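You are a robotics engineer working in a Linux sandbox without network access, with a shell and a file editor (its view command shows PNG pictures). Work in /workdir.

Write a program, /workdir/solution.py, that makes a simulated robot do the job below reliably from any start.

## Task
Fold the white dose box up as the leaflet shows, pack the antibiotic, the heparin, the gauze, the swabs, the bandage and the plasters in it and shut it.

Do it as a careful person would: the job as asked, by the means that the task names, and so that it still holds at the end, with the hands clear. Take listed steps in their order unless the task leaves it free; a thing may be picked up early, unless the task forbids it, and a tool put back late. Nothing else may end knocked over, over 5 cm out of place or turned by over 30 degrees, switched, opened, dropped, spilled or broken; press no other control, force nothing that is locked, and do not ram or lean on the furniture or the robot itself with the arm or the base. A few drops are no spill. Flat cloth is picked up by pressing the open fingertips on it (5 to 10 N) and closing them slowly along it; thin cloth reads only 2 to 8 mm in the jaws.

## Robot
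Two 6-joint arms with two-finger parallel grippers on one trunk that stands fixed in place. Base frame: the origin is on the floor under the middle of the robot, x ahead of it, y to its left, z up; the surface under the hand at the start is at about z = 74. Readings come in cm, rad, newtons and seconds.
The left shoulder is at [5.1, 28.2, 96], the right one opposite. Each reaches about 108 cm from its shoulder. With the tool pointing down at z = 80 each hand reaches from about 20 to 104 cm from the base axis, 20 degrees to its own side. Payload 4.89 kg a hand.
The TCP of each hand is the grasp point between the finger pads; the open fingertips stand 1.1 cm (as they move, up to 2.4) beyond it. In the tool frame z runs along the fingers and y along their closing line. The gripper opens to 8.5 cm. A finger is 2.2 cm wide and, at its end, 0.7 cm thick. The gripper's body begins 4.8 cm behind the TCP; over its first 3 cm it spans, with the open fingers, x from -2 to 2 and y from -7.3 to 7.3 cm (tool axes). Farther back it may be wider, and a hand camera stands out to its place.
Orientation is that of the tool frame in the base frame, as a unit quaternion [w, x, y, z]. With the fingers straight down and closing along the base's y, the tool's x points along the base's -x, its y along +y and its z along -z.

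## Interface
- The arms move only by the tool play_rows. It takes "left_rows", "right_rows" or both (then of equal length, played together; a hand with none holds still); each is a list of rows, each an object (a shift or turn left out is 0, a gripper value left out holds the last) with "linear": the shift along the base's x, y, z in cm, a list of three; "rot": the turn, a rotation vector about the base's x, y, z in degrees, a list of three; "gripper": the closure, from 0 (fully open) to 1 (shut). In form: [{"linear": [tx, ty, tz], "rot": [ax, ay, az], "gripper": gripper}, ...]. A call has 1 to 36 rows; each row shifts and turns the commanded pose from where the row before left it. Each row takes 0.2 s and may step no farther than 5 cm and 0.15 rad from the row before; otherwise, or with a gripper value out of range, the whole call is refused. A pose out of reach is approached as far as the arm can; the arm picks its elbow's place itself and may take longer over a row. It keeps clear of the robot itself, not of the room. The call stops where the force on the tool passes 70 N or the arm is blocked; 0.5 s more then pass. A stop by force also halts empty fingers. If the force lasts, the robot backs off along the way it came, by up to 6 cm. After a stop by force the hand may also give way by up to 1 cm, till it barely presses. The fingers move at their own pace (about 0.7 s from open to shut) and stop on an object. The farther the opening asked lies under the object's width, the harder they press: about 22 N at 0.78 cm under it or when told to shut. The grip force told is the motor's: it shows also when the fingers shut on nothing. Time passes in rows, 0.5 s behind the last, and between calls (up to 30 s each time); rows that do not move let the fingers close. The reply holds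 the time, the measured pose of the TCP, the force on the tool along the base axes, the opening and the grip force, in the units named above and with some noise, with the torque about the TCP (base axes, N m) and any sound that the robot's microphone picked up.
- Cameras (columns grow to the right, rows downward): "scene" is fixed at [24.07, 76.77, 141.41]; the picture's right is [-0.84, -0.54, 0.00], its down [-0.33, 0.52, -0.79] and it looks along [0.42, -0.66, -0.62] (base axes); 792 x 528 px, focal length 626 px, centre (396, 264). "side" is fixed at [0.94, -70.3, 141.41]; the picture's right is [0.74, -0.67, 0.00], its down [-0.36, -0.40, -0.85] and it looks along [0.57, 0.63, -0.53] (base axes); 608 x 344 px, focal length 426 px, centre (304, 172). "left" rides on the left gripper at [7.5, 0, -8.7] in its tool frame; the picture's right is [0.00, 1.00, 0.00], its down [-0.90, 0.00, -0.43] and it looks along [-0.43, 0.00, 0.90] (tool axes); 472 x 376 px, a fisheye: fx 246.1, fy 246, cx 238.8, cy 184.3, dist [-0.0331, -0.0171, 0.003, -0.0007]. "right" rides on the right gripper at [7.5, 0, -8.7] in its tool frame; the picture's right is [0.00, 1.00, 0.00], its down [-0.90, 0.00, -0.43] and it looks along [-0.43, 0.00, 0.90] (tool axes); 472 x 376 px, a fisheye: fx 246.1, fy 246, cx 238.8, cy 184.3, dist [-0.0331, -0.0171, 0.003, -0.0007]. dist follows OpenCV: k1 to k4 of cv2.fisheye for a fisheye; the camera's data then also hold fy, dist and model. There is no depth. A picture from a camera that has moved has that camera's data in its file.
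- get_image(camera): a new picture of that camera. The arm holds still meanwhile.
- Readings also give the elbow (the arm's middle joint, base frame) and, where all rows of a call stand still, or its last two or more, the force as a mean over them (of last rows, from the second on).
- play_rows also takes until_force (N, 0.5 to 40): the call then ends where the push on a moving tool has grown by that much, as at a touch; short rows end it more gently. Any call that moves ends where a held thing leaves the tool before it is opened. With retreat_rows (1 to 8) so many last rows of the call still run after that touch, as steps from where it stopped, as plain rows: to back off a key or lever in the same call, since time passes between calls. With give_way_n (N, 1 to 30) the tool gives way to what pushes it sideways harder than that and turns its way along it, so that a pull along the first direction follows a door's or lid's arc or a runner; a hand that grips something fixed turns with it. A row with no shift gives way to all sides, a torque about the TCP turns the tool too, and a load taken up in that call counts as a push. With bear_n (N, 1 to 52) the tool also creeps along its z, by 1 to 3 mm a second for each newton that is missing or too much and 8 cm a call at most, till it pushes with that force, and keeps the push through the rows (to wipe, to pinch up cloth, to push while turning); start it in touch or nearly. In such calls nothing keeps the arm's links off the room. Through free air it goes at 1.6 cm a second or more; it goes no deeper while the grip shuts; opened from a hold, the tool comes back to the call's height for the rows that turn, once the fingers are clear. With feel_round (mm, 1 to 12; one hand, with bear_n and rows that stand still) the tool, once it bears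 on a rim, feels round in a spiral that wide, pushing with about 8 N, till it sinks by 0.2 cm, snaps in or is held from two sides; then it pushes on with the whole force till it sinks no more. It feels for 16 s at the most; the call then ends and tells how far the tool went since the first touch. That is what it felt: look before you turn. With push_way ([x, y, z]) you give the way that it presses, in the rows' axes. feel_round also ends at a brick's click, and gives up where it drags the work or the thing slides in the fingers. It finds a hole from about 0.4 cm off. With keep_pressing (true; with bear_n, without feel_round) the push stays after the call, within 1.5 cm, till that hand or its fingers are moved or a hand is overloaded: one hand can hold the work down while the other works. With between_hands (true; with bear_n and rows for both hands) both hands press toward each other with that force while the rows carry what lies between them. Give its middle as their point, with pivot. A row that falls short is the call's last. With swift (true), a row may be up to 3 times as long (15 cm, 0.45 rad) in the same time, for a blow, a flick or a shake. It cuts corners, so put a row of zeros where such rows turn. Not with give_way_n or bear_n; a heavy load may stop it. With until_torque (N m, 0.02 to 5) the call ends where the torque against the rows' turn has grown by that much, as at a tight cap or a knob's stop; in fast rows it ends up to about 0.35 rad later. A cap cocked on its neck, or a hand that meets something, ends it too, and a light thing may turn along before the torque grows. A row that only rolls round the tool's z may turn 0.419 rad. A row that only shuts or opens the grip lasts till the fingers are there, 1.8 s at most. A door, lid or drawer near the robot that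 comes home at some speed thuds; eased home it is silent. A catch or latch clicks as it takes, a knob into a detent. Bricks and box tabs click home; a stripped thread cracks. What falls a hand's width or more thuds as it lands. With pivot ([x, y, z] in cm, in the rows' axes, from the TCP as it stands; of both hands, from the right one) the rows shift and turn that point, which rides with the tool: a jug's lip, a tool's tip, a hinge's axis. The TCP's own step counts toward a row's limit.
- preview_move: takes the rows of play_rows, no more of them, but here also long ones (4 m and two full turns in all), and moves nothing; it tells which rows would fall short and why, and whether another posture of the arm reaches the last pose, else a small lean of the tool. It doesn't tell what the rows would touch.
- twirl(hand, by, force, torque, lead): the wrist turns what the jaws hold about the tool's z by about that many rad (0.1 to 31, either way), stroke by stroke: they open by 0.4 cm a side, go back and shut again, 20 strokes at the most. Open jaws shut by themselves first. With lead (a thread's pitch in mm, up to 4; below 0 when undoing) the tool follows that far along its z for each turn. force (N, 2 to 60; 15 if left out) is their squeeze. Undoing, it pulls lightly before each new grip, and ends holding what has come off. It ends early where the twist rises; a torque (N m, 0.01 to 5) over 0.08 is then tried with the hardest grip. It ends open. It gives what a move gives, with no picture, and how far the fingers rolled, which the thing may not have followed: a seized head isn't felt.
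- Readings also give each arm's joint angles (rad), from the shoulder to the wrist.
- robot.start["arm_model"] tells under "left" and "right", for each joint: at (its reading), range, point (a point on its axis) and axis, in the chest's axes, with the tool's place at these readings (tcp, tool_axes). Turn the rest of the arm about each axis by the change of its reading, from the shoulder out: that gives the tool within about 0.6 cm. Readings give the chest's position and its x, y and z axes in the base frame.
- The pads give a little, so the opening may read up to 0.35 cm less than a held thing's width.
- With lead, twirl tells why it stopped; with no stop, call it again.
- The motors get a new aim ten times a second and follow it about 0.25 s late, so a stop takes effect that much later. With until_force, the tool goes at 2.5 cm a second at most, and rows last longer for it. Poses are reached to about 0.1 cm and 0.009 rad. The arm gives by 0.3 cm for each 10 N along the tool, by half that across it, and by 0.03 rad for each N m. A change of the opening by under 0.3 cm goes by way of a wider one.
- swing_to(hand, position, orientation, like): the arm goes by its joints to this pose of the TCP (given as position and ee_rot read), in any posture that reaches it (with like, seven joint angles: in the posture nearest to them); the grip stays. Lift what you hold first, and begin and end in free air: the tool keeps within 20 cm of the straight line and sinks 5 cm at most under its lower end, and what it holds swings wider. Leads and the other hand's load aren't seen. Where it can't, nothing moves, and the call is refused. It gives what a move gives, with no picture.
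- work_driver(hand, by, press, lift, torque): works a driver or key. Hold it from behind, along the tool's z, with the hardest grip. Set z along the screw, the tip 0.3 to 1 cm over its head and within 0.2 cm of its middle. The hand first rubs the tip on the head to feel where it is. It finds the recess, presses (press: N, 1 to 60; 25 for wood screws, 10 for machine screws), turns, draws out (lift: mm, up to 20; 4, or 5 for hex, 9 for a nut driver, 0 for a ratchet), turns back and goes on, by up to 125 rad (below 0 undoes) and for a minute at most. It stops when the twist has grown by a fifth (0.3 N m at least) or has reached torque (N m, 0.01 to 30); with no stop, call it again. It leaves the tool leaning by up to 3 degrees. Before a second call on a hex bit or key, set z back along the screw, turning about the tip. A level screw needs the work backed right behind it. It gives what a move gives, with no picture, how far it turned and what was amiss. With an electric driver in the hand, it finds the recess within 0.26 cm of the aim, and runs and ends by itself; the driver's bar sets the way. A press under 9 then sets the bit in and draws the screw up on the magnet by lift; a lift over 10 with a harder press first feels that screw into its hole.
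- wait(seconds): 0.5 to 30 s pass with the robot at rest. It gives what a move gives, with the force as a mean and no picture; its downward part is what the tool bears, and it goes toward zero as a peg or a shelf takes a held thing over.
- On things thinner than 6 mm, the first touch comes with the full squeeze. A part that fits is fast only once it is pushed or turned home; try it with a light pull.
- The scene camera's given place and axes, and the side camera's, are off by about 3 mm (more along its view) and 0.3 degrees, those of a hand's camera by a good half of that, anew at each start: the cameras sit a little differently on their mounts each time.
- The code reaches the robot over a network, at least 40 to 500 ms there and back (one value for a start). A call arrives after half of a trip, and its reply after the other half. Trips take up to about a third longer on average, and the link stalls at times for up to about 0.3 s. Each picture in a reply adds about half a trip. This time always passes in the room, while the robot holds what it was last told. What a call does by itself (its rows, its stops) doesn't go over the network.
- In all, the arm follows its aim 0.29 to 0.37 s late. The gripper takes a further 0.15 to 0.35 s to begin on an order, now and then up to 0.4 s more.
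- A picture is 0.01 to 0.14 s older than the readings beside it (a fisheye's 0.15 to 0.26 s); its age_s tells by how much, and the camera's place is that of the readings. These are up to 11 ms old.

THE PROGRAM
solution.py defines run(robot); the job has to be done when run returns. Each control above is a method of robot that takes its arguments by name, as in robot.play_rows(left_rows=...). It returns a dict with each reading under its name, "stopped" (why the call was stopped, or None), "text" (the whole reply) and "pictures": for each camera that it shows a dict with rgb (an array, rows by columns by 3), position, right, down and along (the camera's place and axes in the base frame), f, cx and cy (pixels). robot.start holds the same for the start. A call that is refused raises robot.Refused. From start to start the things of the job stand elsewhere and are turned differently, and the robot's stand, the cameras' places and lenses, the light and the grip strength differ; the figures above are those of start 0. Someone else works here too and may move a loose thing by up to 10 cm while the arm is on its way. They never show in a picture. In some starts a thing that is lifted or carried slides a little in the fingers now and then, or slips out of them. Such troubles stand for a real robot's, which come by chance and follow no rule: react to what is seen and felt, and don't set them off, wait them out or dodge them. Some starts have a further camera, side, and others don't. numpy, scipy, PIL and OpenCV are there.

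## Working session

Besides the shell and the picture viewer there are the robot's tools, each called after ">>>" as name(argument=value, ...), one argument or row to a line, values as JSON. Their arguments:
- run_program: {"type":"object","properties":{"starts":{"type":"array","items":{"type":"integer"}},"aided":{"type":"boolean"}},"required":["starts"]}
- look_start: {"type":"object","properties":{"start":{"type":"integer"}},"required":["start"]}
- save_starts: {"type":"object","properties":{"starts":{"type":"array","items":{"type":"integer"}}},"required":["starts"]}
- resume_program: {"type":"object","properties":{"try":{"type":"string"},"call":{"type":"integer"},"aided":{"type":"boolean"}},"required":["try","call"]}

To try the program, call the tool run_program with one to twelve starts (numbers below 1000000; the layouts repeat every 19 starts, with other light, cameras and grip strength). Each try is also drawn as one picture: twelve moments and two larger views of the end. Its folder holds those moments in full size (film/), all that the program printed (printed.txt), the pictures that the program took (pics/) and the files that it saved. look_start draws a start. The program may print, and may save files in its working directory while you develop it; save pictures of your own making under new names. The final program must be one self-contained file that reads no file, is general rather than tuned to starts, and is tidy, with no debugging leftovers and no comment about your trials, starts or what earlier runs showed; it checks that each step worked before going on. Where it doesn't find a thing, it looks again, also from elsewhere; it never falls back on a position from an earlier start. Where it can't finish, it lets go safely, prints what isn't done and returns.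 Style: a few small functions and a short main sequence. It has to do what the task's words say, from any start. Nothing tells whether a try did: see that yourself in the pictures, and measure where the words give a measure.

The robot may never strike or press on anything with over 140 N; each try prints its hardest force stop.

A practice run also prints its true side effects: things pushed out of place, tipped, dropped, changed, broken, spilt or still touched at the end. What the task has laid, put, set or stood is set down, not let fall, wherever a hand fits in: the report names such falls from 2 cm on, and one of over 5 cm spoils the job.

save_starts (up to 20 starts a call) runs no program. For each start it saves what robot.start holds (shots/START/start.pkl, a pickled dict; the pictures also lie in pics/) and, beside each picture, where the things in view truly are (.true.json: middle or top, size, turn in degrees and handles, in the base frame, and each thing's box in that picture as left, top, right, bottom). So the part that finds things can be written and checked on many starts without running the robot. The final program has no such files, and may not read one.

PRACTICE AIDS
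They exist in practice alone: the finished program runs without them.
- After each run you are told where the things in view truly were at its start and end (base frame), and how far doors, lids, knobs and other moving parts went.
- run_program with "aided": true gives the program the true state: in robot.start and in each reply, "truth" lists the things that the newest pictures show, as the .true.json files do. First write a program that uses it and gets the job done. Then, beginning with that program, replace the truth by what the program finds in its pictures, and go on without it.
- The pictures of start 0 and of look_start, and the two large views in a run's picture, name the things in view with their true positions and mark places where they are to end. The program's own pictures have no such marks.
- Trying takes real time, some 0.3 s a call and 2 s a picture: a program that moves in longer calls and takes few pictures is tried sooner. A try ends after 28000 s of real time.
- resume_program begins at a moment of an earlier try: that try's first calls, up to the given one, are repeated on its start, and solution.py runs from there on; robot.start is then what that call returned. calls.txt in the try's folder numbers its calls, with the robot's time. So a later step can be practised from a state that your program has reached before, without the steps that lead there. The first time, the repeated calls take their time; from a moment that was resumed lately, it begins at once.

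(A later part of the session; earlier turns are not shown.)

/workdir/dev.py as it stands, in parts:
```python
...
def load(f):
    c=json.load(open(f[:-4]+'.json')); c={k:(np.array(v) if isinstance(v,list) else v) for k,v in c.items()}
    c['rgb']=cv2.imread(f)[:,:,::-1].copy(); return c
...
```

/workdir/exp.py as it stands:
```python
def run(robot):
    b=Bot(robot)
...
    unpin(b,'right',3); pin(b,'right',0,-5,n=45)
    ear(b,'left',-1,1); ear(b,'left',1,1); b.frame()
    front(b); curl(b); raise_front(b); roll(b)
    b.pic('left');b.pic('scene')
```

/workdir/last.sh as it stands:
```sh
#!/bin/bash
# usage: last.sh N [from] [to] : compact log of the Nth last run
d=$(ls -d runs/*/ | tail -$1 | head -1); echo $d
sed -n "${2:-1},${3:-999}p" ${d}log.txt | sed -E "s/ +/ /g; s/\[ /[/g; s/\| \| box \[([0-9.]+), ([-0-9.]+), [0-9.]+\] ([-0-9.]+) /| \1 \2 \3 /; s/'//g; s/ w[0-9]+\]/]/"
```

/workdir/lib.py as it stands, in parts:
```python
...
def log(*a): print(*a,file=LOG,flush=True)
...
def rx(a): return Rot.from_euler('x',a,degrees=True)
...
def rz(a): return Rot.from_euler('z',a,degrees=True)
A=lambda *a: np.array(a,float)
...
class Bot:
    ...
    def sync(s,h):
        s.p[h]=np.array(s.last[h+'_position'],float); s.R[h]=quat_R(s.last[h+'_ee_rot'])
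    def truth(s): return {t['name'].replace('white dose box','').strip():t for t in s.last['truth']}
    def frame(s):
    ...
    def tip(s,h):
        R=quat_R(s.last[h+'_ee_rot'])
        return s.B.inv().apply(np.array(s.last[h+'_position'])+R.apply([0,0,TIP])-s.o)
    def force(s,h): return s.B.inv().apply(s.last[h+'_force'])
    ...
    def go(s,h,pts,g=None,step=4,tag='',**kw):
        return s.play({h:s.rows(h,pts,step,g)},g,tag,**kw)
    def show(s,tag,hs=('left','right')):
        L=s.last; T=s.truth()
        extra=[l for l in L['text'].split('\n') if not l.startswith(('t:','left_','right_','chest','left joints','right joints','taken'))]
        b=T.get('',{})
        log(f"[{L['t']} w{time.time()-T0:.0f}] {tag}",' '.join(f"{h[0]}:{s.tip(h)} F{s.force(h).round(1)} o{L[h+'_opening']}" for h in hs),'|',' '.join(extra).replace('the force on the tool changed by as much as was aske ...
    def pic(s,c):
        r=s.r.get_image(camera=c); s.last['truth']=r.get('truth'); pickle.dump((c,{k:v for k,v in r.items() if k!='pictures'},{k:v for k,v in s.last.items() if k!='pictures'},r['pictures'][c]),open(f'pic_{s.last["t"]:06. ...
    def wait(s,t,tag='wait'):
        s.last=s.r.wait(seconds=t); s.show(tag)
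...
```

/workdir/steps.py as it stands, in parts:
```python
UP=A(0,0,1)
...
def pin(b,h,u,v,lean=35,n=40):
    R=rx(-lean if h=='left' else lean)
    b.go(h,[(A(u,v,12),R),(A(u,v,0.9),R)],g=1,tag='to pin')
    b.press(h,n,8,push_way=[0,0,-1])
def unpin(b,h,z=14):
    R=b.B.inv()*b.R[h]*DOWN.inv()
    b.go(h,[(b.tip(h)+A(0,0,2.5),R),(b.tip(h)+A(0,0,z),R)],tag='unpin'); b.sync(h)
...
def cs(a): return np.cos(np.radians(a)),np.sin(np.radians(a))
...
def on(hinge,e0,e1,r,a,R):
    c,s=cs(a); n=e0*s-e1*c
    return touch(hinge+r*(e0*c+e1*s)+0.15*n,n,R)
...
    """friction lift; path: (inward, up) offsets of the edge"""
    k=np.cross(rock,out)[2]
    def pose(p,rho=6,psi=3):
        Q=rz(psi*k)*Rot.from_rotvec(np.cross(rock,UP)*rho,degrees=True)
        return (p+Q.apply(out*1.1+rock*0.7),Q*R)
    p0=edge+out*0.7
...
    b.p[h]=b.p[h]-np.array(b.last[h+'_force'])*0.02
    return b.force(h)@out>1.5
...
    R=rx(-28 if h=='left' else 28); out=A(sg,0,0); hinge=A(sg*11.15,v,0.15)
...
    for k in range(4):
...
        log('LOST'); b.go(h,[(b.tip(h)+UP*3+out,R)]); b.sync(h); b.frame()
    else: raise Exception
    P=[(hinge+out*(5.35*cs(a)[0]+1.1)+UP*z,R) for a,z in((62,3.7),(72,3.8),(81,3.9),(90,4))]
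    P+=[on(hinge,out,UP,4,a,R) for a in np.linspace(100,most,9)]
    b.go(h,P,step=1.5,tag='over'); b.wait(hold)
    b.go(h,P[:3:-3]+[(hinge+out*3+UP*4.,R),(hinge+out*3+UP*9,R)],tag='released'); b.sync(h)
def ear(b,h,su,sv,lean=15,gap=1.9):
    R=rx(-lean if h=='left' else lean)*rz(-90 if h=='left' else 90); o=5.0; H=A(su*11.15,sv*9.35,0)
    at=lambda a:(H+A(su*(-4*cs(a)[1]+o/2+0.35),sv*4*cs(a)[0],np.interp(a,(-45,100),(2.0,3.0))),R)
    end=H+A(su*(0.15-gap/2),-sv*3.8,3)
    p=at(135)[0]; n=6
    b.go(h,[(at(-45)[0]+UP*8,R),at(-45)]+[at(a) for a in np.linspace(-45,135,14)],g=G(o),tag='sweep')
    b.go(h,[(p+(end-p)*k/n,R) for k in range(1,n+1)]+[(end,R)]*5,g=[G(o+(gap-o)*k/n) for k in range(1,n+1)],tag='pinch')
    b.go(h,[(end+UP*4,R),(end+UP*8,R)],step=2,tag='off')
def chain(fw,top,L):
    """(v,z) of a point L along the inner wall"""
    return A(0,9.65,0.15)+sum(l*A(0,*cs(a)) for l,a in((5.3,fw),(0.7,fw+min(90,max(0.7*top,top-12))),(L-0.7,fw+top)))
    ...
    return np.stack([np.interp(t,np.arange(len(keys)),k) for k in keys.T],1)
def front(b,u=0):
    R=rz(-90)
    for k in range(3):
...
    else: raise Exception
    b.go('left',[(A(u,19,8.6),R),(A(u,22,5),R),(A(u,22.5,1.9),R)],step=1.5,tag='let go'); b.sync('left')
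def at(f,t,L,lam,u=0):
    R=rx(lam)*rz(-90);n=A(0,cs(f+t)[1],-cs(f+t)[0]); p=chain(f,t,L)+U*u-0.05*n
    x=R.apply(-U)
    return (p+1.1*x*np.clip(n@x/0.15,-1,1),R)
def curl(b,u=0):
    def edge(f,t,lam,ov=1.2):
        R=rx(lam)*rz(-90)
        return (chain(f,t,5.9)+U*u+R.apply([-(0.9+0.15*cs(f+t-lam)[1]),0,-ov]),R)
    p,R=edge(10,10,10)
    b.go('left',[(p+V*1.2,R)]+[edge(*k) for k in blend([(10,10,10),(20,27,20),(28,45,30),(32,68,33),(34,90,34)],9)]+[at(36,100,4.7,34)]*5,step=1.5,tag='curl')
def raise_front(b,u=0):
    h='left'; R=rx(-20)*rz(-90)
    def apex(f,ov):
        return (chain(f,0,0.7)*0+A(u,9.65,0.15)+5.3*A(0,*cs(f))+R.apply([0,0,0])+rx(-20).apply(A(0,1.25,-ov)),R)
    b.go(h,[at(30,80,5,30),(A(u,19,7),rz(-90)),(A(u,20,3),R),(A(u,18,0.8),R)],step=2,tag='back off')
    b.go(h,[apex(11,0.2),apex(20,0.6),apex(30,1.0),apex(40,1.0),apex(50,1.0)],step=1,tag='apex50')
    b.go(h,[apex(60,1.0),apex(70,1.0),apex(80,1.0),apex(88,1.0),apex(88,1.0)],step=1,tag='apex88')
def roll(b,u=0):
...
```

```bash
cd /workdir
python3 - <<'E'
s=open('steps.py').read()
i=s.index('def pry(');j=s.index('def ear(')
s=s[:i]+'''def bear(b,h,n,way,rows,tag):
    b.last=b.r.play_rows(**{h+'_rows':[{}]*rows},bear_n=n,push_way=[float(x) for x in b.B.apply(way)]); b.show(tag,[h])
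def pry(b,h,edge,out,R,path,rock,N):
    """friction lift; path: (inward, up) offsets of the edge"""
    k=np.cross(rock,out)[2]
    def pose(p,rho=6,psi=3):
        Q=rz(psi*k)*Rot.from_rotvec(np.cross(rock,UP)*rho,degrees=True)
        return (p+Q.apply(out*1.1+rock*0.7),Q*R)
    p0=edge+out*0.7
    b.go(h,[pose(p0+UP*z) for z in(8,2,0.4)],g=1,tag='beside')
    bear(b,h,5,-UP,5,'down'); bear(b,h,N,-out,9,'edge')
    P=[p0+UP*(0.4+q[1])-out*q[0] for q in path]
    P=[pose(p) for p in P[:3]]+[pose(P[2],-28),pose(P[2],-28,-3)]+[pose(p,-28,-3) for p in P[3:]]
    b.go(h,P,tag='pry'); b.sync(h)
    b.p[h]=b.p[h]-np.array(b.last[h+'_force'])*0.02
    return b.force(h)@out>1.5
def side(b,h,sg,v,most=148,hold=5,N=16):
    R=rx(-28 if h=='left' else 28); out=A(sg,0,0); hinge=A(sg*11.15,v,0.15)
    path=[(5.35*(1-cs(a)[0]),5.35*cs(a)[1]+e) for a,e in [(3,.2),(6,.2),(9,.2)]+[(a,.5) for a in np.arange(13,46,4)]]
    for k in range(4):
        if pry(b,h,A(sg*16.5,v,0),out,rz(0),path,V if h=='left' else -V,N+2*k): break
        log('LOST'); b.go(h,[(b.tip(h)+UP*3+out,R)]); b.sync(h); b.frame()
    else: raise Exception
    P=[(hinge+out*(5.35*cs(a)[0]+1.1)+UP*z,R) for a,z in((62,3.7),(72,3.8),(81,3.9),(90,4))]
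    P+=[on(hinge,out,UP,4,a,R) for a in np.linspace(100,most,9)]
    b.go(h,P,step=1.5,tag='over'); b.wait(hold)
    b.go(h,P[:3:-3]+[(hinge+out*3+UP*4.,R),(hinge+out*3+UP*9,R)],tag='released'); b.sync(h)
'''+s[j:]
i=s.index('def front(');j=s.index('def at(')
s=s[:i]+'''def front(b,u=0):
    R=rz(-90)
    for k in range(3):
        if pry(b,'left',A(u,20.85,0),V,R,[(11.2-(11.2-0.3*a/55)*cs(a)[0],11.2*cs(a)[1]) for a in [2,4,6]+list(np.linspace(11,52,9))+[52,52]],-U,13+k): break
        log('LOST'); b.go('left',[(b.tip('left')+UP*2+V*3,R)]); b.sync('left'); b.frame()
    else: raise Exception
    b.go('left',[(A(u,19,8.6),R),(A(u,22,5),R),(A(u,22.5,1.9),R)],step=1.5,tag='let go'); b.sync('left')
'''+s[j:]
open('steps.py','w').write(s)
open('exp.py','w').write('''def run(robot):
    b=Bot(robot)
    kw={64:dict(N=16),66:dict(N=20)}.get(round(b.o[0])); log(kw)
    pin(b,'right',0,-1,n=50)
    side(b,'left',1,1,**kw); b.frame()
    side(b,'left',-1,1,**kw); b.frame()
    unpin(b,'right',3); pin(b,'right',0,-5,n=45)
    ear(b,'left',-1,1); ear(b,'left',1,1); b.frame()
    front(b); curl(b); raise_front(b); roll(b)
    b.pic('left');b.pic('scene')
''')
E
cat lib.py steps.py exp.py > solution.py
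```

```text
(no output)
```

>>> run_program(
  starts=[0,6],
  aided=true,
)

```text
start 0: the program ran to its end; ended at 126 s after 45 calls; force stops 1, the hardest at 70 N; side effects: dose box is still touched; picture: runs/026_start0/film.png
truly, at the start (base frame, cm): white dose box middle [63.8, 9.6, 74.1], turned 163.0 degrees; antibiotic middle [55.8, 41.5, 75.1], turned 90.0 degrees; white dose box inside top [63.8, 9.4, 74.3], turned 163.0 degrees; heparin middle [88.8, 38.4, 75.0], turned -105.0 degrees; gauze middle [65.1, 38.9, 75.0], turned -122.0 degrees; swabs middle [77.2, -33.1, 75.1], turned 83.0 degrees; bandage middle [56.0, -33.6, 75.2], turned -12.0 degrees; plasters middle [64.1, -50.2, 74.9], turned -92.0 degrees; white dose box right front ear middle [54.3, 25.4, 74.1], turned to -0.0 degrees (shut 90.0, open 0.0); white dose box wall top middle [68.4, 24.2, 74.1], turned to -0.0 degrees (shut 90.0, open 0.0); white dose box front wall middle [67.5, 21.3, 74.1], turned to -0.0 degrees (shut 90.0, open 0.0); white dose box inner wall middle [69.3, 27.0, 74.1], turned to -0.0 degrees (shut 90.0, open 0.0); white dose box lid middle [56.6, -13.5, 74.1], turned to 0.0 degrees (shut 90.0, open 0.0); white dose box lid flap middle [53.2, -24.3, 74.1], turned to 0.0 degrees (shut 90.0, open 0.0); white dose box right lid wing middle [44.3, -10.0, 74.1], turned to 0.0 degrees (shut 90.0, open 0.0); white dose box right side middle [50.7, 13.7, 74.1], turned to 0.0 degrees (shut 90.0, open 0.0)
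truly, at the end (base frame, cm): white dose box middle [64.5, 9.9, 74.1], turned 163.0 degrees; antibiotic middle [55.8, 41.5, 75.1], turned 90.0 degrees; white dose box inside top [64.4, 9.7, 74.3], turned 163.0 degrees; heparin middle [88.8, 38.4, 75.0], turned -105.0 degrees; gauze middle [74.5, 40.1, 75.0], turned -138.0 degrees; swabs middle [77.2, -33.1, 75.1], turned 83.0 degrees; bandage middle [56.0, -33.6, 75.2], turned -12.0 degrees; plasters middle [64.1, -50.2, 74.9], turned -92.0 degrees; white dose box back wall middle [60.8, -1.9, 74.1], turned to 0.0 degrees (shut 90.0, open 0.0); white dose box inner wall middle [67.7, 20.3, 80.6], turned to 32.2 degrees (shut 90.0, open 0.0); white dose box wall top middle [68.3, 22.2, 78.6], turned to 55.6 degrees (shut 90.0, open 0.0); white dose box right back ear middle [49.8, 1.6, 76.8], turned to -0.4 degrees (shut 90.0, open 0.0); white dose box left back ear middle [72.1, -5.3, 76.7], turned to -6.5 degrees (shut 90.0, open 0.0); white dose box left side middle [75.4, 6.5, 76.8], turned to 83.7 degrees (shut 90.0, open 0.0); white dose box front wall middle [67.8, 20.7, 76.2], turned to 50.8 degrees (shut 90.0, open 0.0); white dose box right side middle [53.5, 13.3, 76.8], turned to 82.3 degrees (shut 90.0, open 0.0)
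truly, parts that move: white dose box right front ear turns from 90 (shut) to 0 (open) degrees: -0 at the start, -13.2 to 162.1 on the way, 89.5 at the end; white dose box wall top turns from 90 (shut) to 0 (open) degrees: -0 at the start, -0 to 98 on the way, 55.6 at the end; white dose box front wall turns from 90 (shut) to 0 (open) degrees: -0 at the start, -0 to 90.3 on the way, 50.8 at the end; white dose box inner wall turns from 90 (shut) to 0 (open) degrees: -0 at the start, -0 to 63.5 on the way, 32.2 at the end; white dose box lid turns from 90 (shut) to 0 (open) degrees: 0 at the start, -0.4 to 0 on the way, -0.4 at the end; white dose box lid flap turns from 90 (shut) to 0 (open) degrees: 0 at the start, 0 to 0 on the way, 0 at the end; white dose box right lid wing turns from 90 (shut) to 0 (open) degrees: 0 at the start, 0 to 0 on the way, 0 at the end; white dose box right side turns from 90 (shut) to 0 (open) degrees: 0 at the start, 0 to 141 on the way, 82.3 at the end

start 6: the program ran to its end; ended at 115 s after 46 calls; force stops 0; side effects: dose box is still touched; picture: runs/026_start6/film.png
truly, at the start (base frame, cm): white dose box middle [66.0, 8.3, 74.1], turned -169.0 degrees; antibiotic middle [78.4, 40.9, 75.1], turned 67.0 degrees; white dose box inside top [66.1, 8.1, 74.3], turned -169.0 degrees; heparin middle [85.5, 51.2, 75.0], turned -3.0 degrees; gauze middle [62.2, 40.7, 75.0], turned 143.0 degrees; swabs middle [57.5, -30.9, 75.1], turned -11.0 degrees; bandage middle [86.9, -30.9, 75.2], turned 95.0 degrees; plasters middle [64.2, -43.0, 74.9], turned -99.0 degrees; white dose box lid middle [70.7, -15.4, 74.1], turned to 0.0 degrees (shut 90.0, open 0.0); white dose box right lid wing middle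 [58.2, -18.2, 74.1], turned to 0.0 degrees (shut 90.0, open 0.0); white dose box lid flap middle [72.9, -26.6, 74.1], turned to 0.0 degrees (shut 90.0, open 0.0); white dose box back wall middle [68.4, -3.8, 74.1], turned to -0.0 degrees (shut 90.0, open 0.0); white dose box right back ear middle [54.8, -6.4, 74.1], turned to 0.0 degrees (shut 90.0, open 0.0); white dose box right front ear middle [50.1, 17.6, 74.1], turned to -0.0 degrees (shut 90.0, open 0.0); white dose box inner wall middle [62.5, 26.2, 74.1], turned to -0.0 degrees (shut 90.0, open 0.0); white dose box wall top middle [63.1, 23.3, 74.1], turned to -0.0 degrees (shut 90.0, open 0.0)
truly, at the end (base frame, cm): white dose box middle [66.8, 8.7, 74.1], turned -169.0 degrees; antibiotic middle [78.4, 40.9, 75.1], turned 67.0 degrees; white dose box inside top [66.8, 8.5, 74.3], turned -169.0 degrees; heparin middle [85.5, 51.2, 75.0], turned -3.0 degrees; gauze middle [62.2, 40.7, 75.0], turned 143.0 degrees; swabs middle [57.5, -30.9, 75.1], turned -11.0 degrees; bandage middle [86.9, -30.9, 75.2], turned 95.0 degrees; plasters middle [64.2, -43.0, 74.9], turned -99.0 degrees; white dose box back wall middle [69.1, -3.4, 74.2], turned to 0.5 degrees (shut 90.0, open 0.0); white dose box inner wall middle [64.7, 19.3, 80.5], turned to 34.9 degrees (shut 90.0, open 0.0); white dose box wall top middle [64.3, 21.4, 78.6], turned to 55.6 degrees (shut 90.0, open 0.0); white dose box right back ear middle [57.8, -5.6, 76.8], turned to -0.6 degrees (shut 90.0, open 0.0); white dose box right side middle [55.4, 6.4, 76.8], turned to 81.3 degrees (shut 90.0, open 0.0); white dose box front wall middle [64.6, 19.8, 76.2], turned to 50.4 degrees (shut 90.0, open 0.0); white dose box left side middle [78.0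, 10.9, 76.8], turned to 84.1 degrees (shut 90.0, open 0.0); white dose box left back ear middle [80.8, -1.1, 76.7], turned to -8.4 degrees (shut 90.0, open 0.0)
truly, parts that move: white dose box lid turns from 90 (shut) to 0 (open) degrees: 0 at the start, -0.3 to 0 on the way, -0.3 at the end; white dose box right lid wing turns from 90 (shut) to 0 (open) degrees: 0 at the start, 0 to 0 on the way, 0 at the end; white dose box lid flap turns from 90 (shut) to 0 (open) degrees: 0 at the start, 0 to 0 on the way, 0 at the end; white dose box back wall turns from 90 (shut) to 0 (open) degrees: -0 at the start, -0 to 0.5 on the way, 0.5 at the end; white dose box right back ear turns from 90 (shut) to 0 (open) degrees: 0 at the start, -10.1 to 0.2 on the way, -0.6 at the end; white dose box right front ear turns from 90 (shut) to 0 (open) degrees: -0 at the start, -10.1 to 161.3 on the way, 89.5 at the end; white dose box inner wall turns from 90 (shut) to 0 (open) degrees: -0 at the start, -0.5 to 66.7 on the way, 34.9 at the end; white dose box wall top turns from 90 (shut) to 0 (open) degrees: -0 at the start, -0 to 98.2 on the way, 55.6 at the end
```

```bash
cd /workdir; for n in 2 1; do ./last.sh $n | cut -c1-150 | grep -v -E "\] (z|above|beside|off|wait|to pin|press|unpin|sweep|released|pinch|over|let go|back off|apex50)" | grep -v '^$'; done
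```

```text
runs/026_start0/
{N: 16}
[11.8] down l:[18.38 1.66 0.01] F[-1.6 0.4 5.5] o0.02 | 63.9 9.6 163.0 0 {}
[14.5] edge l:[17.6 1.69 0.04] F[14. 0.1 3.1] o0.02 | 63.9 9.6 163.0 0 {}
[18.9] pry l:[15.91 1.74 4.02] F[12.4 -0.5 6.4] o0.02 | 63.9 9.6 163.0 0 {ls: 48.1}
[35.2] down l:[-18.25 1.55 -0.02] F[-3.6 0.1 8. ] o0.02 | 63.9 9.6 163.0 0 {ls: 83.5, lbe: -6.6}
[37.9] edge l:[-17.55 1.5 0.01] F[-15.1 1.2 14.8] o0.02 | 63.9 9.6 163.0 0 {ls: 83.4, lbe: -6.6}
[42.3] pry l:[-15.92 1.51 3.64] F[-13.2 -3. 5. ] o0.02 | 64.1 9.6 162.0 0 {rs: 43.2, ls: 83.4, lbe: -6.6}
[87.1] down l:[-0.67 22.57 0.04] F[-2.3 -0.4 7.3] o0.0 | 64.2 9.6 163.0 0 {ls: 83.7, lbe: -6.5, rs: 82.3}
[89.8] edge l:[-0.6 21.85 0.03] F[0.2 11.6 6.3] o0.0 | 64.2 9.6 163.0 0 {ls: 83.7, lbe: -6.5, rs: 82.3}
[94.6] pry l:[-0.67 17.02 8.25] F[1. 4. 1.] o0.0 | 64.2 9.5 163.0 0 {iw: 14.1, wt: 31.7, fw: 29.9, rfe: 90.1, ls: 83.7, lbe: -6.5}
[102.5] curl l:[0.08 11.52 7.21] F[-0.7 2.2 0.9] o0.0 | 64.2 9.5 163.0 0 {iw: 12.8, wt: 94.4, fw: 29.3, lfe: 90.2, rfe: 90.1, ls: 83.7}
[109.5] apex88 l:[0.09 10.8 4.07] F[-1.7 2.8 1.5] o0.0 | 64.3 9.5 163.0 0 {wt: 47.3, fw: 89.6, iw: 3.0, lfe: 93.0, rfe: 94.2, ls: 83.7}
[112.4] out l:[0.08 6.95 8.08] F[0.6 1.1 0.8] o0.0 | 64.3 9.5 163.0 0 {iw: 5.0, wt: 61.5, fw: 85.4, rfe: 90.4, lfe: 90.3, ls: 83.7}
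[114.2] down (88, 90, 4.7, 10) l:[0.08 6.15 5.98] F[1.4 0. 2.8] o0.0 | 64.3 9.5 163.0 0 {iw: 23.0, wt: 70.5, fw: 87.0, rfe: 92.9, lfe: 92.8, ls: 85.4}
[116.2] down (89, 120, 3.8, 10) l:[0.16 5.18 3.87] F[2. 0.6 4.3] o0.0 | 64.3 9.5 163.0 0 {iw: 29.6, wt: 90.0, fw: 90.2, lfe: 93.1, rfe: 93.1, ls: 89.2
[117.9] down (90, 150, 4.8, 14) l:[0.08 5.7 1.82] F[0.9 -2.8 3.9] o0.0 | 64.3 9.5 163.0 0 {iw: 50.1, wt: 98.0, fw: 90.3, rfe: 92.0, lfe: 92.0, rs: 90.
[119.2] push l:[0.06 6.34 1.53] F[1.4 -5.3 -1.1] o0.0 | 64.3 9.6 163.0 0 {iw: 60.4, wt: 97.5, fw: 90.0, rfe: 90.8, lfe: 90.8, rs: 90.4, ls: 90.4}
[120.5] push l:[0.04 6.56 1.58] F[0.4 -14.8 2.1] o0.0 | 64.3 9.6 163.0 0 {iw: 63.5, wt: 96.5, fw: 88.9, rfe: 89.6, lfe: 89.6, rs: 90.3}
[121.7] push l:[0.15 6.55 1.63] F[0.6 -1.8 2.5] o0.0 | stops so far: 1, the hardest at 70 N stopped in row 2 (left hand): the force on the tool passed
[122.7] back l:[0. 5.38 1.6 ] F[0.3 -0.3 1.5] o0.0 | stops so far: 1, the hardest at 70 N | box [64.4, 9.8, 74.1] 163.0 0 {iw: 50.5, wt: 93.0, fw: 88.
[125.1] up l:[-0.23 5.37 11.49] F[-0.8 -0.4 0. ] o0.0 | stops so far: 1, the hardest at 70 N | box [64.5, 9.9, 74.1] 163.0 0 {iw: 32.2, wt: 55.6, lbe:
runs/026_start6/
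{N: 20}
[10.4] down l:[18.19 1.72 0.03] F[-1.5 1.4 6.1] o0.0 | 66.1 8.3 -169.0 0 {}
[12.8] edge l:[17.61 1.7 0.04] F[19.3 -2.4 1.6] o0.0 | 66.1 8.3 -169.0 0 {}
[17.1] pry l:[15.83 1.83 4.09] F[13.2 -0.8 7.7] o0.0 | 66.0 8.3 -169.0 0 {ls: 48.8}
[33.1] down l:[-18.3 1.6 0.01] F[-2.4 -0.9 5.7] o0.0 | 66.1 8.3 -169.0 0 {ls: 83.8, lbe: -8.4}
[35.6] edge l:[-17.34 1.57 0.02] F[-18.5 -0.1 8.6] o0.0 | 66.3 8.4 -169.0 0 {ls: 83.8, lbe: -8.4}
[39.8] pry l:[-15.59 1.64 3.82] F[-16.6 1.6 9.8] o0.0 | 66.5 8.4 -169.0 0 {rs: 45.6, ls: 83.8, lbe: -8.4}
[80.0] down l:[-0.66 22.85 0.04] F[-2.8 -0.2 5.6] o0.0 | 66.7 8.4 -169.0 0 {rbe: -0.6, rs: 81.2, ls: 84.1, lbe: -8.4}
[82.5] edge l:[-0.62 21.82 0.01] F[-2. 13.7 5.9] o0.0 | 66.7 8.4 -169.0 0 {rbe: -0.6, rs: 81.2, ls: 84.1, lbe: -8.4}
[87.1] pry l:[-0.66 17.06 8.32] F[0.8 3.8 1.9] o0.0 | 66.8 8.3 -169.0 0 {iw: 14.2, wt: 28.0, fw: 31.5, rfe: 87.5, rbe: -0.6, rs: 81.2, ls: 84.1}
[94.6] curl l:[-0.12 11.73 7.32] F[1.1 0.8 2.3] o0.0 | 66.8 8.3 -169.0 0 {iw: 11.1, wt: 96.3, fw: 24.1, rfe: 87.4, lfe: 87.1, rbe: -0.6, rs: 81.2}
[101.3] apex88 l:[0.04 10.87 4.14] F[1.3 4.2 1. ] o0.0 | 66.8 8.3 -169.0 0 {wt: 48.9, fw: 87.4, iw: 1.4, lfe: 89.8, rfe: 92.2, rbe: -0.6, rs: 81.2}
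[104.0] out l:[-0.06 7.11 8.28] F[-0.3 0.8 0.1] o0.0 | 66.8 8.3 -169.0 0 {iw: 3.6, wt: 59.2, fw: 85.2, rfe: 90.8, lfe: 88.8, rbe: -0.6, rs: 81.7}
[105.6] down (88, 90, 4.7, 10) l:[-0.03 6.35 6.06] F[1.8 -0.1 3. ] o0.0 | 66.8 8.3 -169.0 0 {iw: 9.1, wt: 83.9, fw: 84.7, rfe: 90.2, lfe: 90.0, rbe: -
[107.4] down (89, 120, 3.8, 10) l:[0.08 5.26 4.17] F[0.4 -2.1 6. ] o0.0 | 66.8 8.3 -169.0 0 {iw: 16.1, wt: 98.0, fw: 90.6, lfe: 93.5, rfe: 93.5, rbe: 
[108.9] down (90, 150, 4.8, 14) l:[-0.03 5.8 1.84] F[1.4 -2.5 4.2] o0.0 | 66.8 8.3 -169.0 0 {iw: 52.5, wt: 98.2, fw: 90.5, rfe: 92.2, lfe: 92.2, rs: 9
[110.0] push l:[-0.11 6.41 1.73] F[-0.6 -7.1 2.9] o0.0 | 66.8 8.3 -169.0 0 {iw: 62.4, wt: 97.1, fw: 89.0, rfe: 89.6, lfe: 89.6, rbe: -0.6, rs: 90.5}
[111.1] push l:[-0.12 6.67 1.85] F[-0.1 -16.1 4.5] o0.0 | 66.8 8.4 -169.0 0 {iw: 63.6, wt: 96.4, fw: 88.9, rfe: 89.6, lfe: 89.6, rbe: -0.6, rs: 90.4}
[112.2] push l:[-0.04 6.92 1.93] F[-1.6 -18.5 4.5] o0.0 | 66.8 8.6 -169.0 0 {iw: 66.3, wt: 94.5, fw: 88.9, rfe: 89.6, lfe: 89.6, rbe: -0.6, rs: 90.4}
[113.2] push l:[-0.04 6.99 1.96] F[0.1 -25.8 4. ] o0.0 | 66.8 8.7 -169.0 0 {iw: 66.7, wt: 94.2, fw: 88.9, rfe: 89.6, lfe: 89.6, rbe: -0.6, rs: 90.3}
[114.0] back l:[-0.11 5.5 1.67] F[-1.5 -1.5 2. ] o0.0 | 66.8 8.7 -169.0 0 {iw: 53.3, wt: 91.3, fw: 88.2, rfe: 89.5, lfe: 89.5, rs: 89.8, ls: 89.9}
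[115.3] up l:[0.03 5.51 11.57] F[-0.3 0.4 1.5] o0.0 | 66.8 8.7 -169.0 0 {iw: 34.9, wt: 55.6, rbe: -0.6, rs: 81.3, fw: 50.4, ls: 84.1, lbe: -8.4}
```

```bash
cd /workdir
python3 - <<'E'
import json,glob
for f in sorted(glob.glob('shots/1/pics/*.true.json')):
    for t in json.load(open(f)) if isinstance(json.load(open(f)),list) else json.load(open(f)).get('things',[]):
        if any(k in t['name'] for k in('inner','wall top','front wall','front ear')) or t['name']=='white dose box': print({k:v for k,v in t.items() if k not in('box',)})
    break
E
ls runs/026_start6/film; tail -12 runs/026_start6/calls.txt
```

```text
{'name': 'white dose box', 'centre': [55.3, 5.8, 74.1], 'size': [22.3, 19.3, 0.3], 'yaw': -180.0, 'tilt': 0, 'foot_top_z': [74.0, 74.3]}
{'name': 'white dose box inner wall', 'centre': [55.2, 24.1, 74.1], 'handles': [[55.2, 25.9, 74.1]], 'moves': 'turns', 'axis': [1.0, 0.01, 0.0], 'pivot': [55.2, 21.5, 74.1], 'now': -0.0, 'shut_open': [90.0, 0.0]}
{'name': 'white dose box wall top', 'centre': [55.2, 21.1, 74.1], 'moves': 'turns', 'axis': [1.0, 0.01, 0.0], 'pivot': [55.3, 20.8, 74.1], 'now': -0.0, 'shut_open': [90.0, 0.0]}
{'name': 'white dose box front wall', 'centre': [55.3, 18.1, 74.1], 'moves': 'turns', 'axis': [1.0, 0.01, 0.0], 'pivot': [55.3, 15.5, 74.1], 'now': -0.0, 'shut_open': [90.0, 0.0]}
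{'name': 'white dose box right front ear', 'centre': [41.5, 18.0, 74.1], 'handles': [[41.9, 20.3, 74.1]], 'moves': 'turns', 'axis': [1.0, 0.01, 0.0], 'pivot': [41.4, 15.1, 74.1], 'now': -0.0, 'shut_open': [90.0, 0.0]}
{'name': 'white dose box left front ear', 'centre': [69.1, 18.1, 74.1], 'handles': [[68.0, 20.4, 74.1]], 'moves': 'turns', 'axis': [1.0, 0.01, 0.0], 'pivot': [69.2, 15.2, 74.1], 'now': -0.0, 'shut_open': [90.0, 0.0]}
00_0s.png
01_17s.png
02_26s.png
03_40s.png
04_49s.png
05_62s.png
06_72s.png
07_87s.png
08_95s.png
09_106s.png
10_112s.png
11_115s.png
35 104.0 s play_rows
36 105.6 s play_rows
37 107.4 s play_rows
38 108.9 s play_rows
39 110.0 s play_rows
40 111.1 s play_rows
41 112.2 s play_rows
42 113.2 s play_rows
43 114.0 s play_rows
44 115.3 s play_rows
45 115.3 s get_image
46 115.4 s get_image
```

View /workdir/runs/026_start6/film.png

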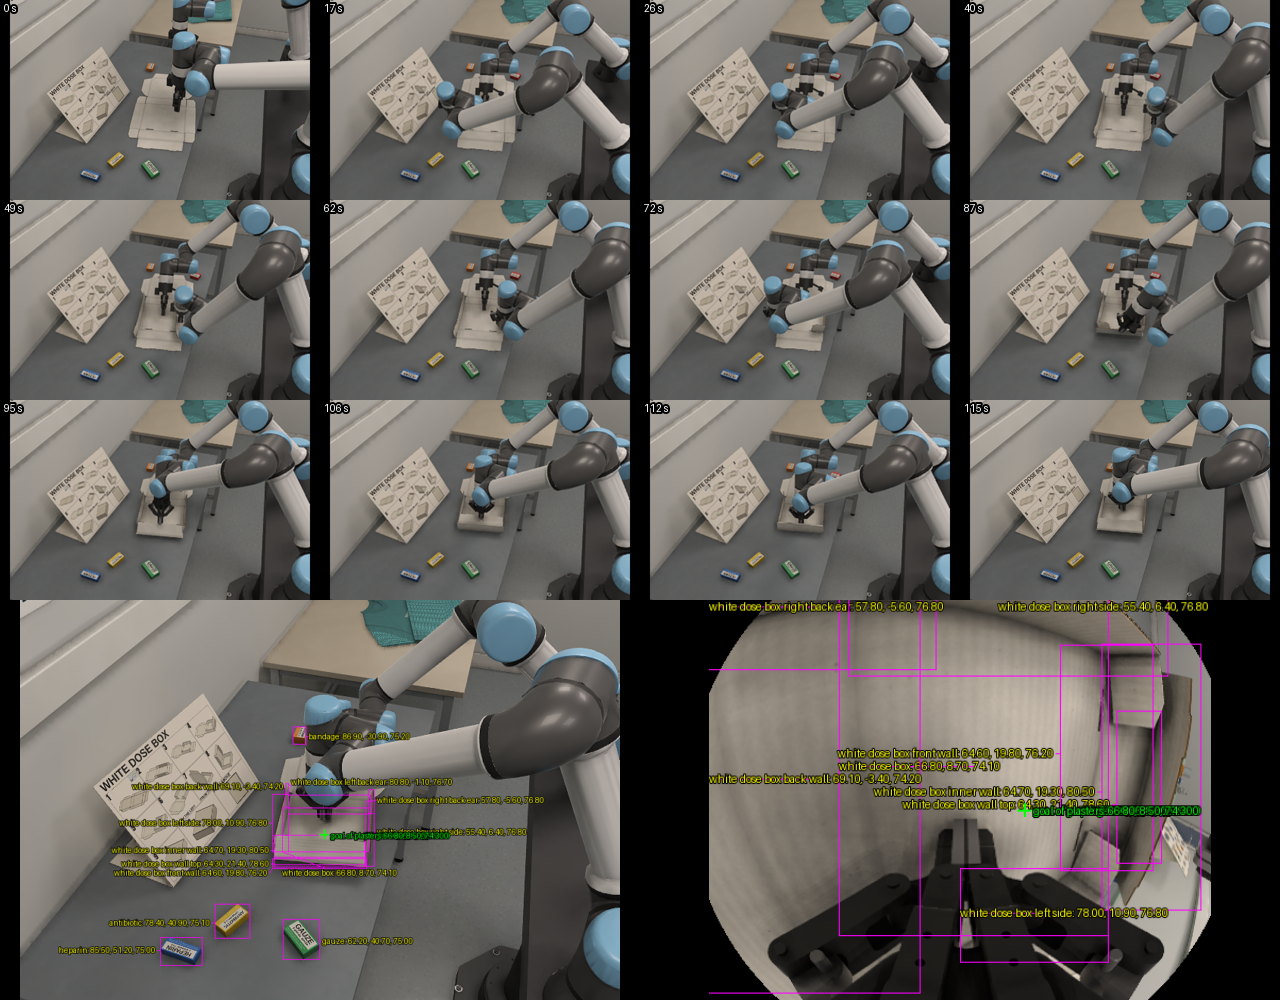

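```bash
cd /workdir; cat > exp.py <<'E'
def run(robot):
    b=Bot(robot); h='left'
    b.pic('right')
    for k,t in b.truth().items():
        if 'wall' in k or 'front ear' in k: log(k,*[b.B.inv().apply(np.array(p)-b.o) for p in [t['centre'],t['pivot']]+t.get('handles',[])],t['now'])
    for k in range(5):
        b.last=robot.play_rows(left_rows=[{'linear':[0,0,0.12]}]*4,bear_n=18,push_way=[float(x) for x in b.B.apply(V)]); b.show('drag',[h])
    b.pic('right')
    for n in (25,32):
        bear(b,h,n,V,6,'bear')
    b.pic('right')
E
cat lib.py steps.py exp.py > solution.py
```

```text
(no output)
```

>>> resume_program(
  try="026_start6",
  call=40,
  aided=true,
)

```text
start 6: the program ran to its end; ended at 122 s after 10 calls; force stops 0; side effects: dose box is still touched; dose box inner is still touched; picture: runs/027_start6/film.png
truly, at the start (base frame, cm): white dose box middle [66.0, 8.3, 74.1], turned -169.0 degrees; antibiotic middle [78.4, 40.9, 75.1], turned 67.0 degrees; white dose box inside top [66.1, 8.1, 74.3], turned -169.0 degrees; heparin middle [85.5, 51.2, 75.0], turned -3.0 degrees; gauze middle [62.2, 40.7, 75.0], turned 143.0 degrees; swabs middle [57.5, -30.9, 75.1], turned -11.0 degrees; bandage middle [86.9, -30.9, 75.2], turned 95.0 degrees; plasters middle [64.2, -43.0, 74.9], turned -99.0 degrees; white dose box lid middle [70.7, -15.4, 74.1], turned to 0.0 degrees (shut 90.0, open 0.0); white dose box right lid wing middle [58.2, -18.2, 74.1], turned to 0.0 degrees (shut 90.0, open 0.0); white dose box lid flap middle [72.9, -26.6, 74.1], turned to 0.0 degrees (shut 90.0, open 0.0); white dose box back wall middle [68.4, -3.8, 74.1], turned to -0.0 degrees (shut 90.0, open 0.0); white dose box right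 back ear middle [54.8, -6.4, 74.1], turned to 0.0 degrees (shut 90.0, open 0.0); white dose box right front ear middle [50.1, 17.6, 74.1], turned to -0.0 degrees (shut 90.0, open 0.0); white dose box inner wall middle [62.5, 26.2, 74.1], turned to -0.0 degrees (shut 90.0, open 0.0); white dose box wall top middle [63.1, 23.3, 74.1], turned to -0.0 degrees (shut 90.0, open 0.0)
truly, at the end (base frame, cm): white dose box middle [66.7, 8.9, 74.1], turned -169.0 degrees; antibiotic middle [78.4, 40.9, 75.1], turned 67.0 degrees; white dose box inside top [66.7, 8.8, 74.3], turned -169.0 degrees; heparin middle [85.5, 51.2, 75.0], turned -3.0 degrees; gauze middle [62.2, 40.7, 75.0], turned 143.0 degrees; swabs middle [57.5, -30.9, 75.1], turned -11.0 degrees; bandage middle [86.9, -30.9, 75.2], turned 95.0 degrees; plasters middle [64.2, -43.0, 74.9], turned -99.0 degrees; white dose box wall top middle [64.9, 18.2, 79.4], turned to 95.0 degrees (shut 90.0, open 0.0); white dose box inner wall middle [65.1, 17.0, 77.0], turned to 65.6 degrees (shut 90.0, open 0.0); white dose box front wall middle [64.8, 18.5, 76.8], turned to 88.8 degrees (shut 90.0, open 0.0); white dose box back wall middle [69.1, -3.1, 74.2], turned to 0.5 degrees (shut 90.0, open 0.0); white dose box right front ear middle [56.8, 16.5, 76.8], turned to 89.5 degrees (shut 90.0, open 0.0); white dose box left front ear middle [72.9, 19.7, 76.8], turned to 89.5 degrees (shut 90.0, open 0.0); white dose box right back ear middle [58.2, -5.3, 76.8], turned to -0.6 degrees (shut 90.0, open 0.0); white dose box right side middle [55.8, 6.8, 76.8], turned to 90.3 degrees (shut 90.0, open 0.0)
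truly, parts that move: white dose box lid turns from 90 (shut) to 0 (open) degrees: 0 at the start, -0.3 to 0 on the way, -0.3 at the end; white dose box right lid wing turns from 90 (shut) to 0 (open) degrees: 0 at the start, 0 to 0 on the way, 0 at the end; white dose box lid flap turns from 90 (shut) to 0 (open) degrees: 0 at the start, 0 to 0 on the way, 0 at the end; white dose box back wall turns from 90 (shut) to 0 (open) degrees: -0 at the start, -0 to 0.5 on the way, 0.5 at the end; white dose box right back ear turns from 90 (shut) to 0 (open) degrees: 0 at the start, -10.1 to 0.2 on the way, -0.6 at the end; white dose box right front ear turns from 90 (shut) to 0 (open) degrees: -0 at the start, -10.1 to 161.3 on the way, 89.5 at the end; white dose box inner wall turns from 90 (shut) to 0 (open) degrees: -0 at the start, -0.5 to 65.6 on the way, 65.6 at the end; white dose box wall top turns from 90 (shut) to 0 (open) degrees: -0 at the start, -0 to 98.2 on the way, 95 at the end
```

```bash
cd /workdir; ./last.sh 1 | cut -c1-190; ls runs/027_start6/pics
```

```text
runs/027_start6/
inner wall [-0.05 8.16 3. ] [0.03 9.06 5.4 ] [0.04 7.53 1.3 ] 63.6
wall top [-0.01 9.37 5.4 ] [-0.03 9.79 5.4 ] 96.4
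front wall [-0.05 9.69 2.8 ] [0.04 9.67 0.1 ] 88.9
back wall [0.05 -12.34 0.2 ] [0.05 -9.69 0.1 ] 0.4
right front ear [-8.17 9.33 2.8 ] [-11.13 9.29 2.9 ] [-5.92 9.4 2.3 ] 89.6
left front ear [8.24 9.4 2.8 ] [11.09 9.36 2.9 ] [5.89 9.35 1.7 ] 89.6
[112.7] drag l:[-0.2 6.79 2.09] F[0.3 -14.7 -2.1] o0.0 | 66.8 8.5 -169.0 0 {iw: 64.0, wt: 96.1, fw: 88.9, rfe: 89.6, lfe: 89.6, rbe: -0.6, rs: 90.4}
[114.1] drag l:[-0.17 7. 2.5 ] F[-0.6 -13.8 -1.3] o0.0 | 66.8 8.5 -169.0 0 {iw: 64.2, wt: 96.0, fw: 88.9, rfe: 89.6, lfe: 89.6, rbe: -0.6, rs: 90.4}
[115.5] drag l:[-0.17 7.2 2.97] F[0.2 -14.4 -2.3] o0.0 | 66.8 8.5 -169.0 0 {iw: 64.2, wt: 95.9, fw: 88.9, rfe: 89.6, lfe: 89.6, rbe: -0.6, rs: 90.4}
[117.0] drag l:[-0.18 7.4 3.53] F[0.4 -13.4 -2.8] o0.0 | 66.8 8.5 -169.0 0 {wt: 95.9, iw: 64.3, fw: 88.9, rfe: 89.6, lfe: 89.6, rbe: -0.6, rs: 90.4}
[118.4] drag l:[-0.2 7.59 3.96] F[-0.4 -14. -1.9] o0.0 | 66.8 8.5 -169.0 0 {wt: 95.9, iw: 64.3, fw: 88.9, rfe: 89.6, lfe: 89.6, rbe: -0.6, rs: 90.4}
[120.4] bear l:[-0.18 7.82 4.17] F[0.5 -23.5 0. ] o0.0 | 66.8 8.7 -169.0 0 {wt: 95.0, iw: 65.6, fw: 88.8, rfe: 89.5, lfe: 89.5, rbe: -0.6, rs: 90.3}
[122.2] bear l:[-0.22 8.1 4.17] F[1.7 -31. 0.4] o0.0 | 66.7 8.9 -169.0 0 {wt: 95.0, iw: 65.6, fw: 88.8, rfe: 89.5, lfe: 89.5, rbe: -0.6, rs: 90.3}
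056_right.json
056_right.png
064_right.json
064_right.png
067_right.json
067_right.png
```

```bash
cd /workdir; python3 - <<'E'
import cv2,numpy as np
a=cv2.imread('runs/027_start6/pics/056_right.png')
a=cv2.resize(a[0:376,290:472],None,fx=3,fy=3,interpolation=cv2.INTER_CUBIC)
cv2.imwrite('v/a.png',cv2.rotate(a,cv2.ROTATE_90_COUNTERCLOCKWISE))
E
```

```text
(no output)
```

View /workdir/v/a.png

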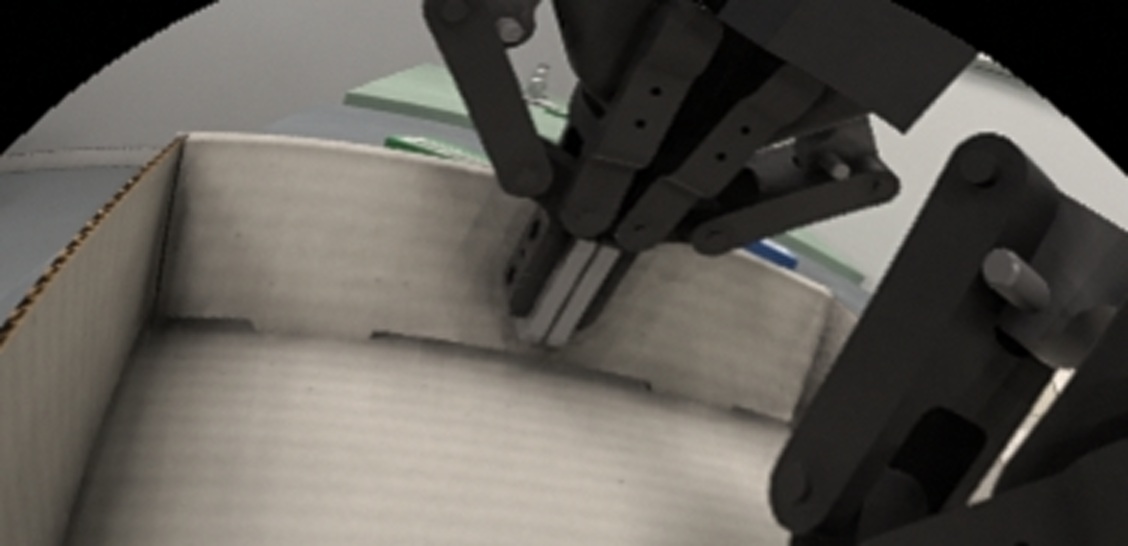

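```bash
cd /workdir
sed -n 24,29p runs/026_start6/calls.txt; ./last.sh 2 | cut -c1-60 | sed -n 24,30p
python3 - <<'E'
s=open('steps.py').read()
i=s.index('def chain(')
s=s[:i]+'''def chain(fw,wt,iw,L):
    """point L along the inner wall from its hinge"""
    return A(0,9.65,0.15)+sum(l*A(0,*cs(a)) for l,a in((5.3,fw),(0.7,fw+wt),(L,fw+wt+iw)))
def blend(keys,n):
    keys=np.array(keys,float); t=np.linspace(0,len(keys)-1,n)
    return np.stack([np.interp(t,np.arange(len(keys)),k) for k in keys.T],1)
def front(b,u=0):
    R=rz(-90)
    path=[(5.3*(1-cs(a)[0]),5.3*cs(a)[1]+e) for a,e in [(3,.2),(6,.2),(9,.2)]+[(a,.5) for a in np.arange(13,54,4)]]
    for k in range(3):
        if pry(b,'left',A(u,20.85,0),V,R,path,-U,16+k): break
        log('LOST'); b.go('left',[(b.tip('left')+UP*2+V*3,R)]); b.sync('left'); b.frame()
    else: raise Exception
    b.go('left',[(A(u,22,4),R),(A(u,22.5,1.5),R)],step=1.5,tag='let go'); b.sync('left')
def at(f,w,i,L,lam,u=0):
    t=f+w+i
    R=rx(lam)*rz(-90);n=A(0,cs(t)[1],-cs(t)[0]); p=chain(f,w,i,L)+U*u-0.05*n
    x=R.apply(-U)
    return (p+1.1*x*np.clip(n@x/0.15,-1,1),R)
def curl(b,u=0):
    def edge(f,w,i,lam,ov):
        R=rx(lam)*rz(-90)
        return (chain(f,w,i,5.2)+U*u+R.apply([-(0.9+0.15*cs(f+w+i-lam)[1]),0,-ov]),R)
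    p,R=edge(0,3,22,10,1.2)
    b.go('left',[(p+V*1.2,R)]+[edge(*k) for k in blend([(0,3,22,10,1.2),(0,12,45,20,1.3),(0,15,75,32,1.8)],7)],step=1.5,tag='curl')
    b.go('left',[edge(*k) for k in blend([(0,15,75,32,1.8),(0,17,103,34,2.4)],4)]+[edge(0,17,103,34,2.4)]*4,step=1.5,tag='curl')
    b.go('left',[edge(*k) for k in blend([(0,17,103,34,2.4),(15,15,95,34,1.9),(32,15,83,34,1.4)],5)]+[edge(32,15,83,34,1.4)]*2,step=1.5,tag='curl')
def raise_front(b,u=0):
    h='left'; R=rx(-20)*rz(-90)
    def apex(f,ov):
        return (A(u,9.65,0.15)+5.95*A(0,*cs(f))+rx(-20).apply(A(0,1.25,-ov)),R)
    b.go(h,[(A(u,15.5,6.5),rx(30)*rz(-90)),(A(u,19,6),rz(-90)),(A(u,20,3),R),(A(u,18.3,0.8),R)],step=2,tag='back off')
    b.go(h,[apex(11,0.2),apex(20,0.6),apex(30,1.0),apex(40,1.0),apex(50,1.0)],step=1,tag='apex50')
    b.go(h,[apex(60,1.0),apex(70,1.0),apex(80,0.8),apex(88,0.6),apex(88,0.6)],step=1,tag='apex88')
def roll(b,u=0):
    h='left'
    b.go(h,[at(*k) for k in[(88,8,55,0,-20),(88,8,57,0.6,-10),(88,8,58,1.4,0),(88,9,60,2.6,5),(88,10,64,4.1,10)]],step=1,tag='out')
    for keys in [[(88,12,75,4.1,10),(88,13,85,4.1,10)],[(89,16,92,3.6,10),(89,22,98,3.2,10)],[(89,30,100,3.3,10),(89,38,102,3.7,12),(89,46,104,4.1,14)],[(89,55,105,4.2,14)],[(89,63,107,4.2,14)]]:
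        r=b.go(h,[at(*k) for k in keys],tag='down %s'%(keys[-1],),until_force=25)
        if r['stopped'] or np.linalg.norm(b.force(h))>35: return
    p,R=at(89,63,107,4.2,14)
    for k in (0.4,0.8,1.1,1.4):
        r=b.go(h,[(p+V*k+UP*k*0.2,R)]*2,tag='push',until_force=15)
        if r['stopped'] or 'click' in r['text'] or np.linalg.norm(b.force(h))>20: break
    b.pic('right')
    b.go(h,[(p-V*1.5,R)],tag='back')
    b.go(h,[(p-V*1.5+UP*10,rz(-90))],tag='up')
'''
open('steps.py','w').write(s)
open('exp.py','w').write('''def run(robot):
    b=Bot(robot)
    front(b); curl(b); raise_front(b); roll(b)
    b.pic('right')
''')
s=open('lib.py').read()
s=s.replace("""if 'now' in t and abs(t['now'])>0.5})""","""if 'now' in t and abs(t['now'])>0.5 and any(w in k for w in WATCH)})""").replace("TIP=2.4\n","TIP=2.4\nWATCH=['wall','front ear']\n")
open('lib.py','w').write(s)
E
cat lib.py steps.py exp.py > solution.py
```

```text
24 74.4 s play_rows
25 76.0 s play_rows
26 78.4 s play_rows
27 80.0 s play_rows
28 82.5 s play_rows
29 87.1 s play_rows
[66.1] off l:[-10.47 5.6 11.12] F[0.3 0.5 -0.5] o1.89 | 66.7
[71.5] sweep l:[11.21 6.61 3.24] F[-0.4 -0.4 1.4] o4.96 | 66
[74.4] pinch l:[10.47 5.6 3.17] F[0.6 -0.4 -0.4] o1.97 | 66.
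[76.0] off l:[10.26 5.65 11.19] F[-1.3 0. -0.7] o1.93 | 66.7
[78.4] beside l:[-0.67 22.87 0.64] F[-0.5 0.1 -0.1] o0.0 | 6
[80.0] down l:[-0.66 22.85 0.04] F[-2.8 -0.2 5.6] o0.0 | 66.
[82.5] edge l:[-0.62 21.82 0.01] F[-2. 13.7 5.9] o0.0 | 66.7
```

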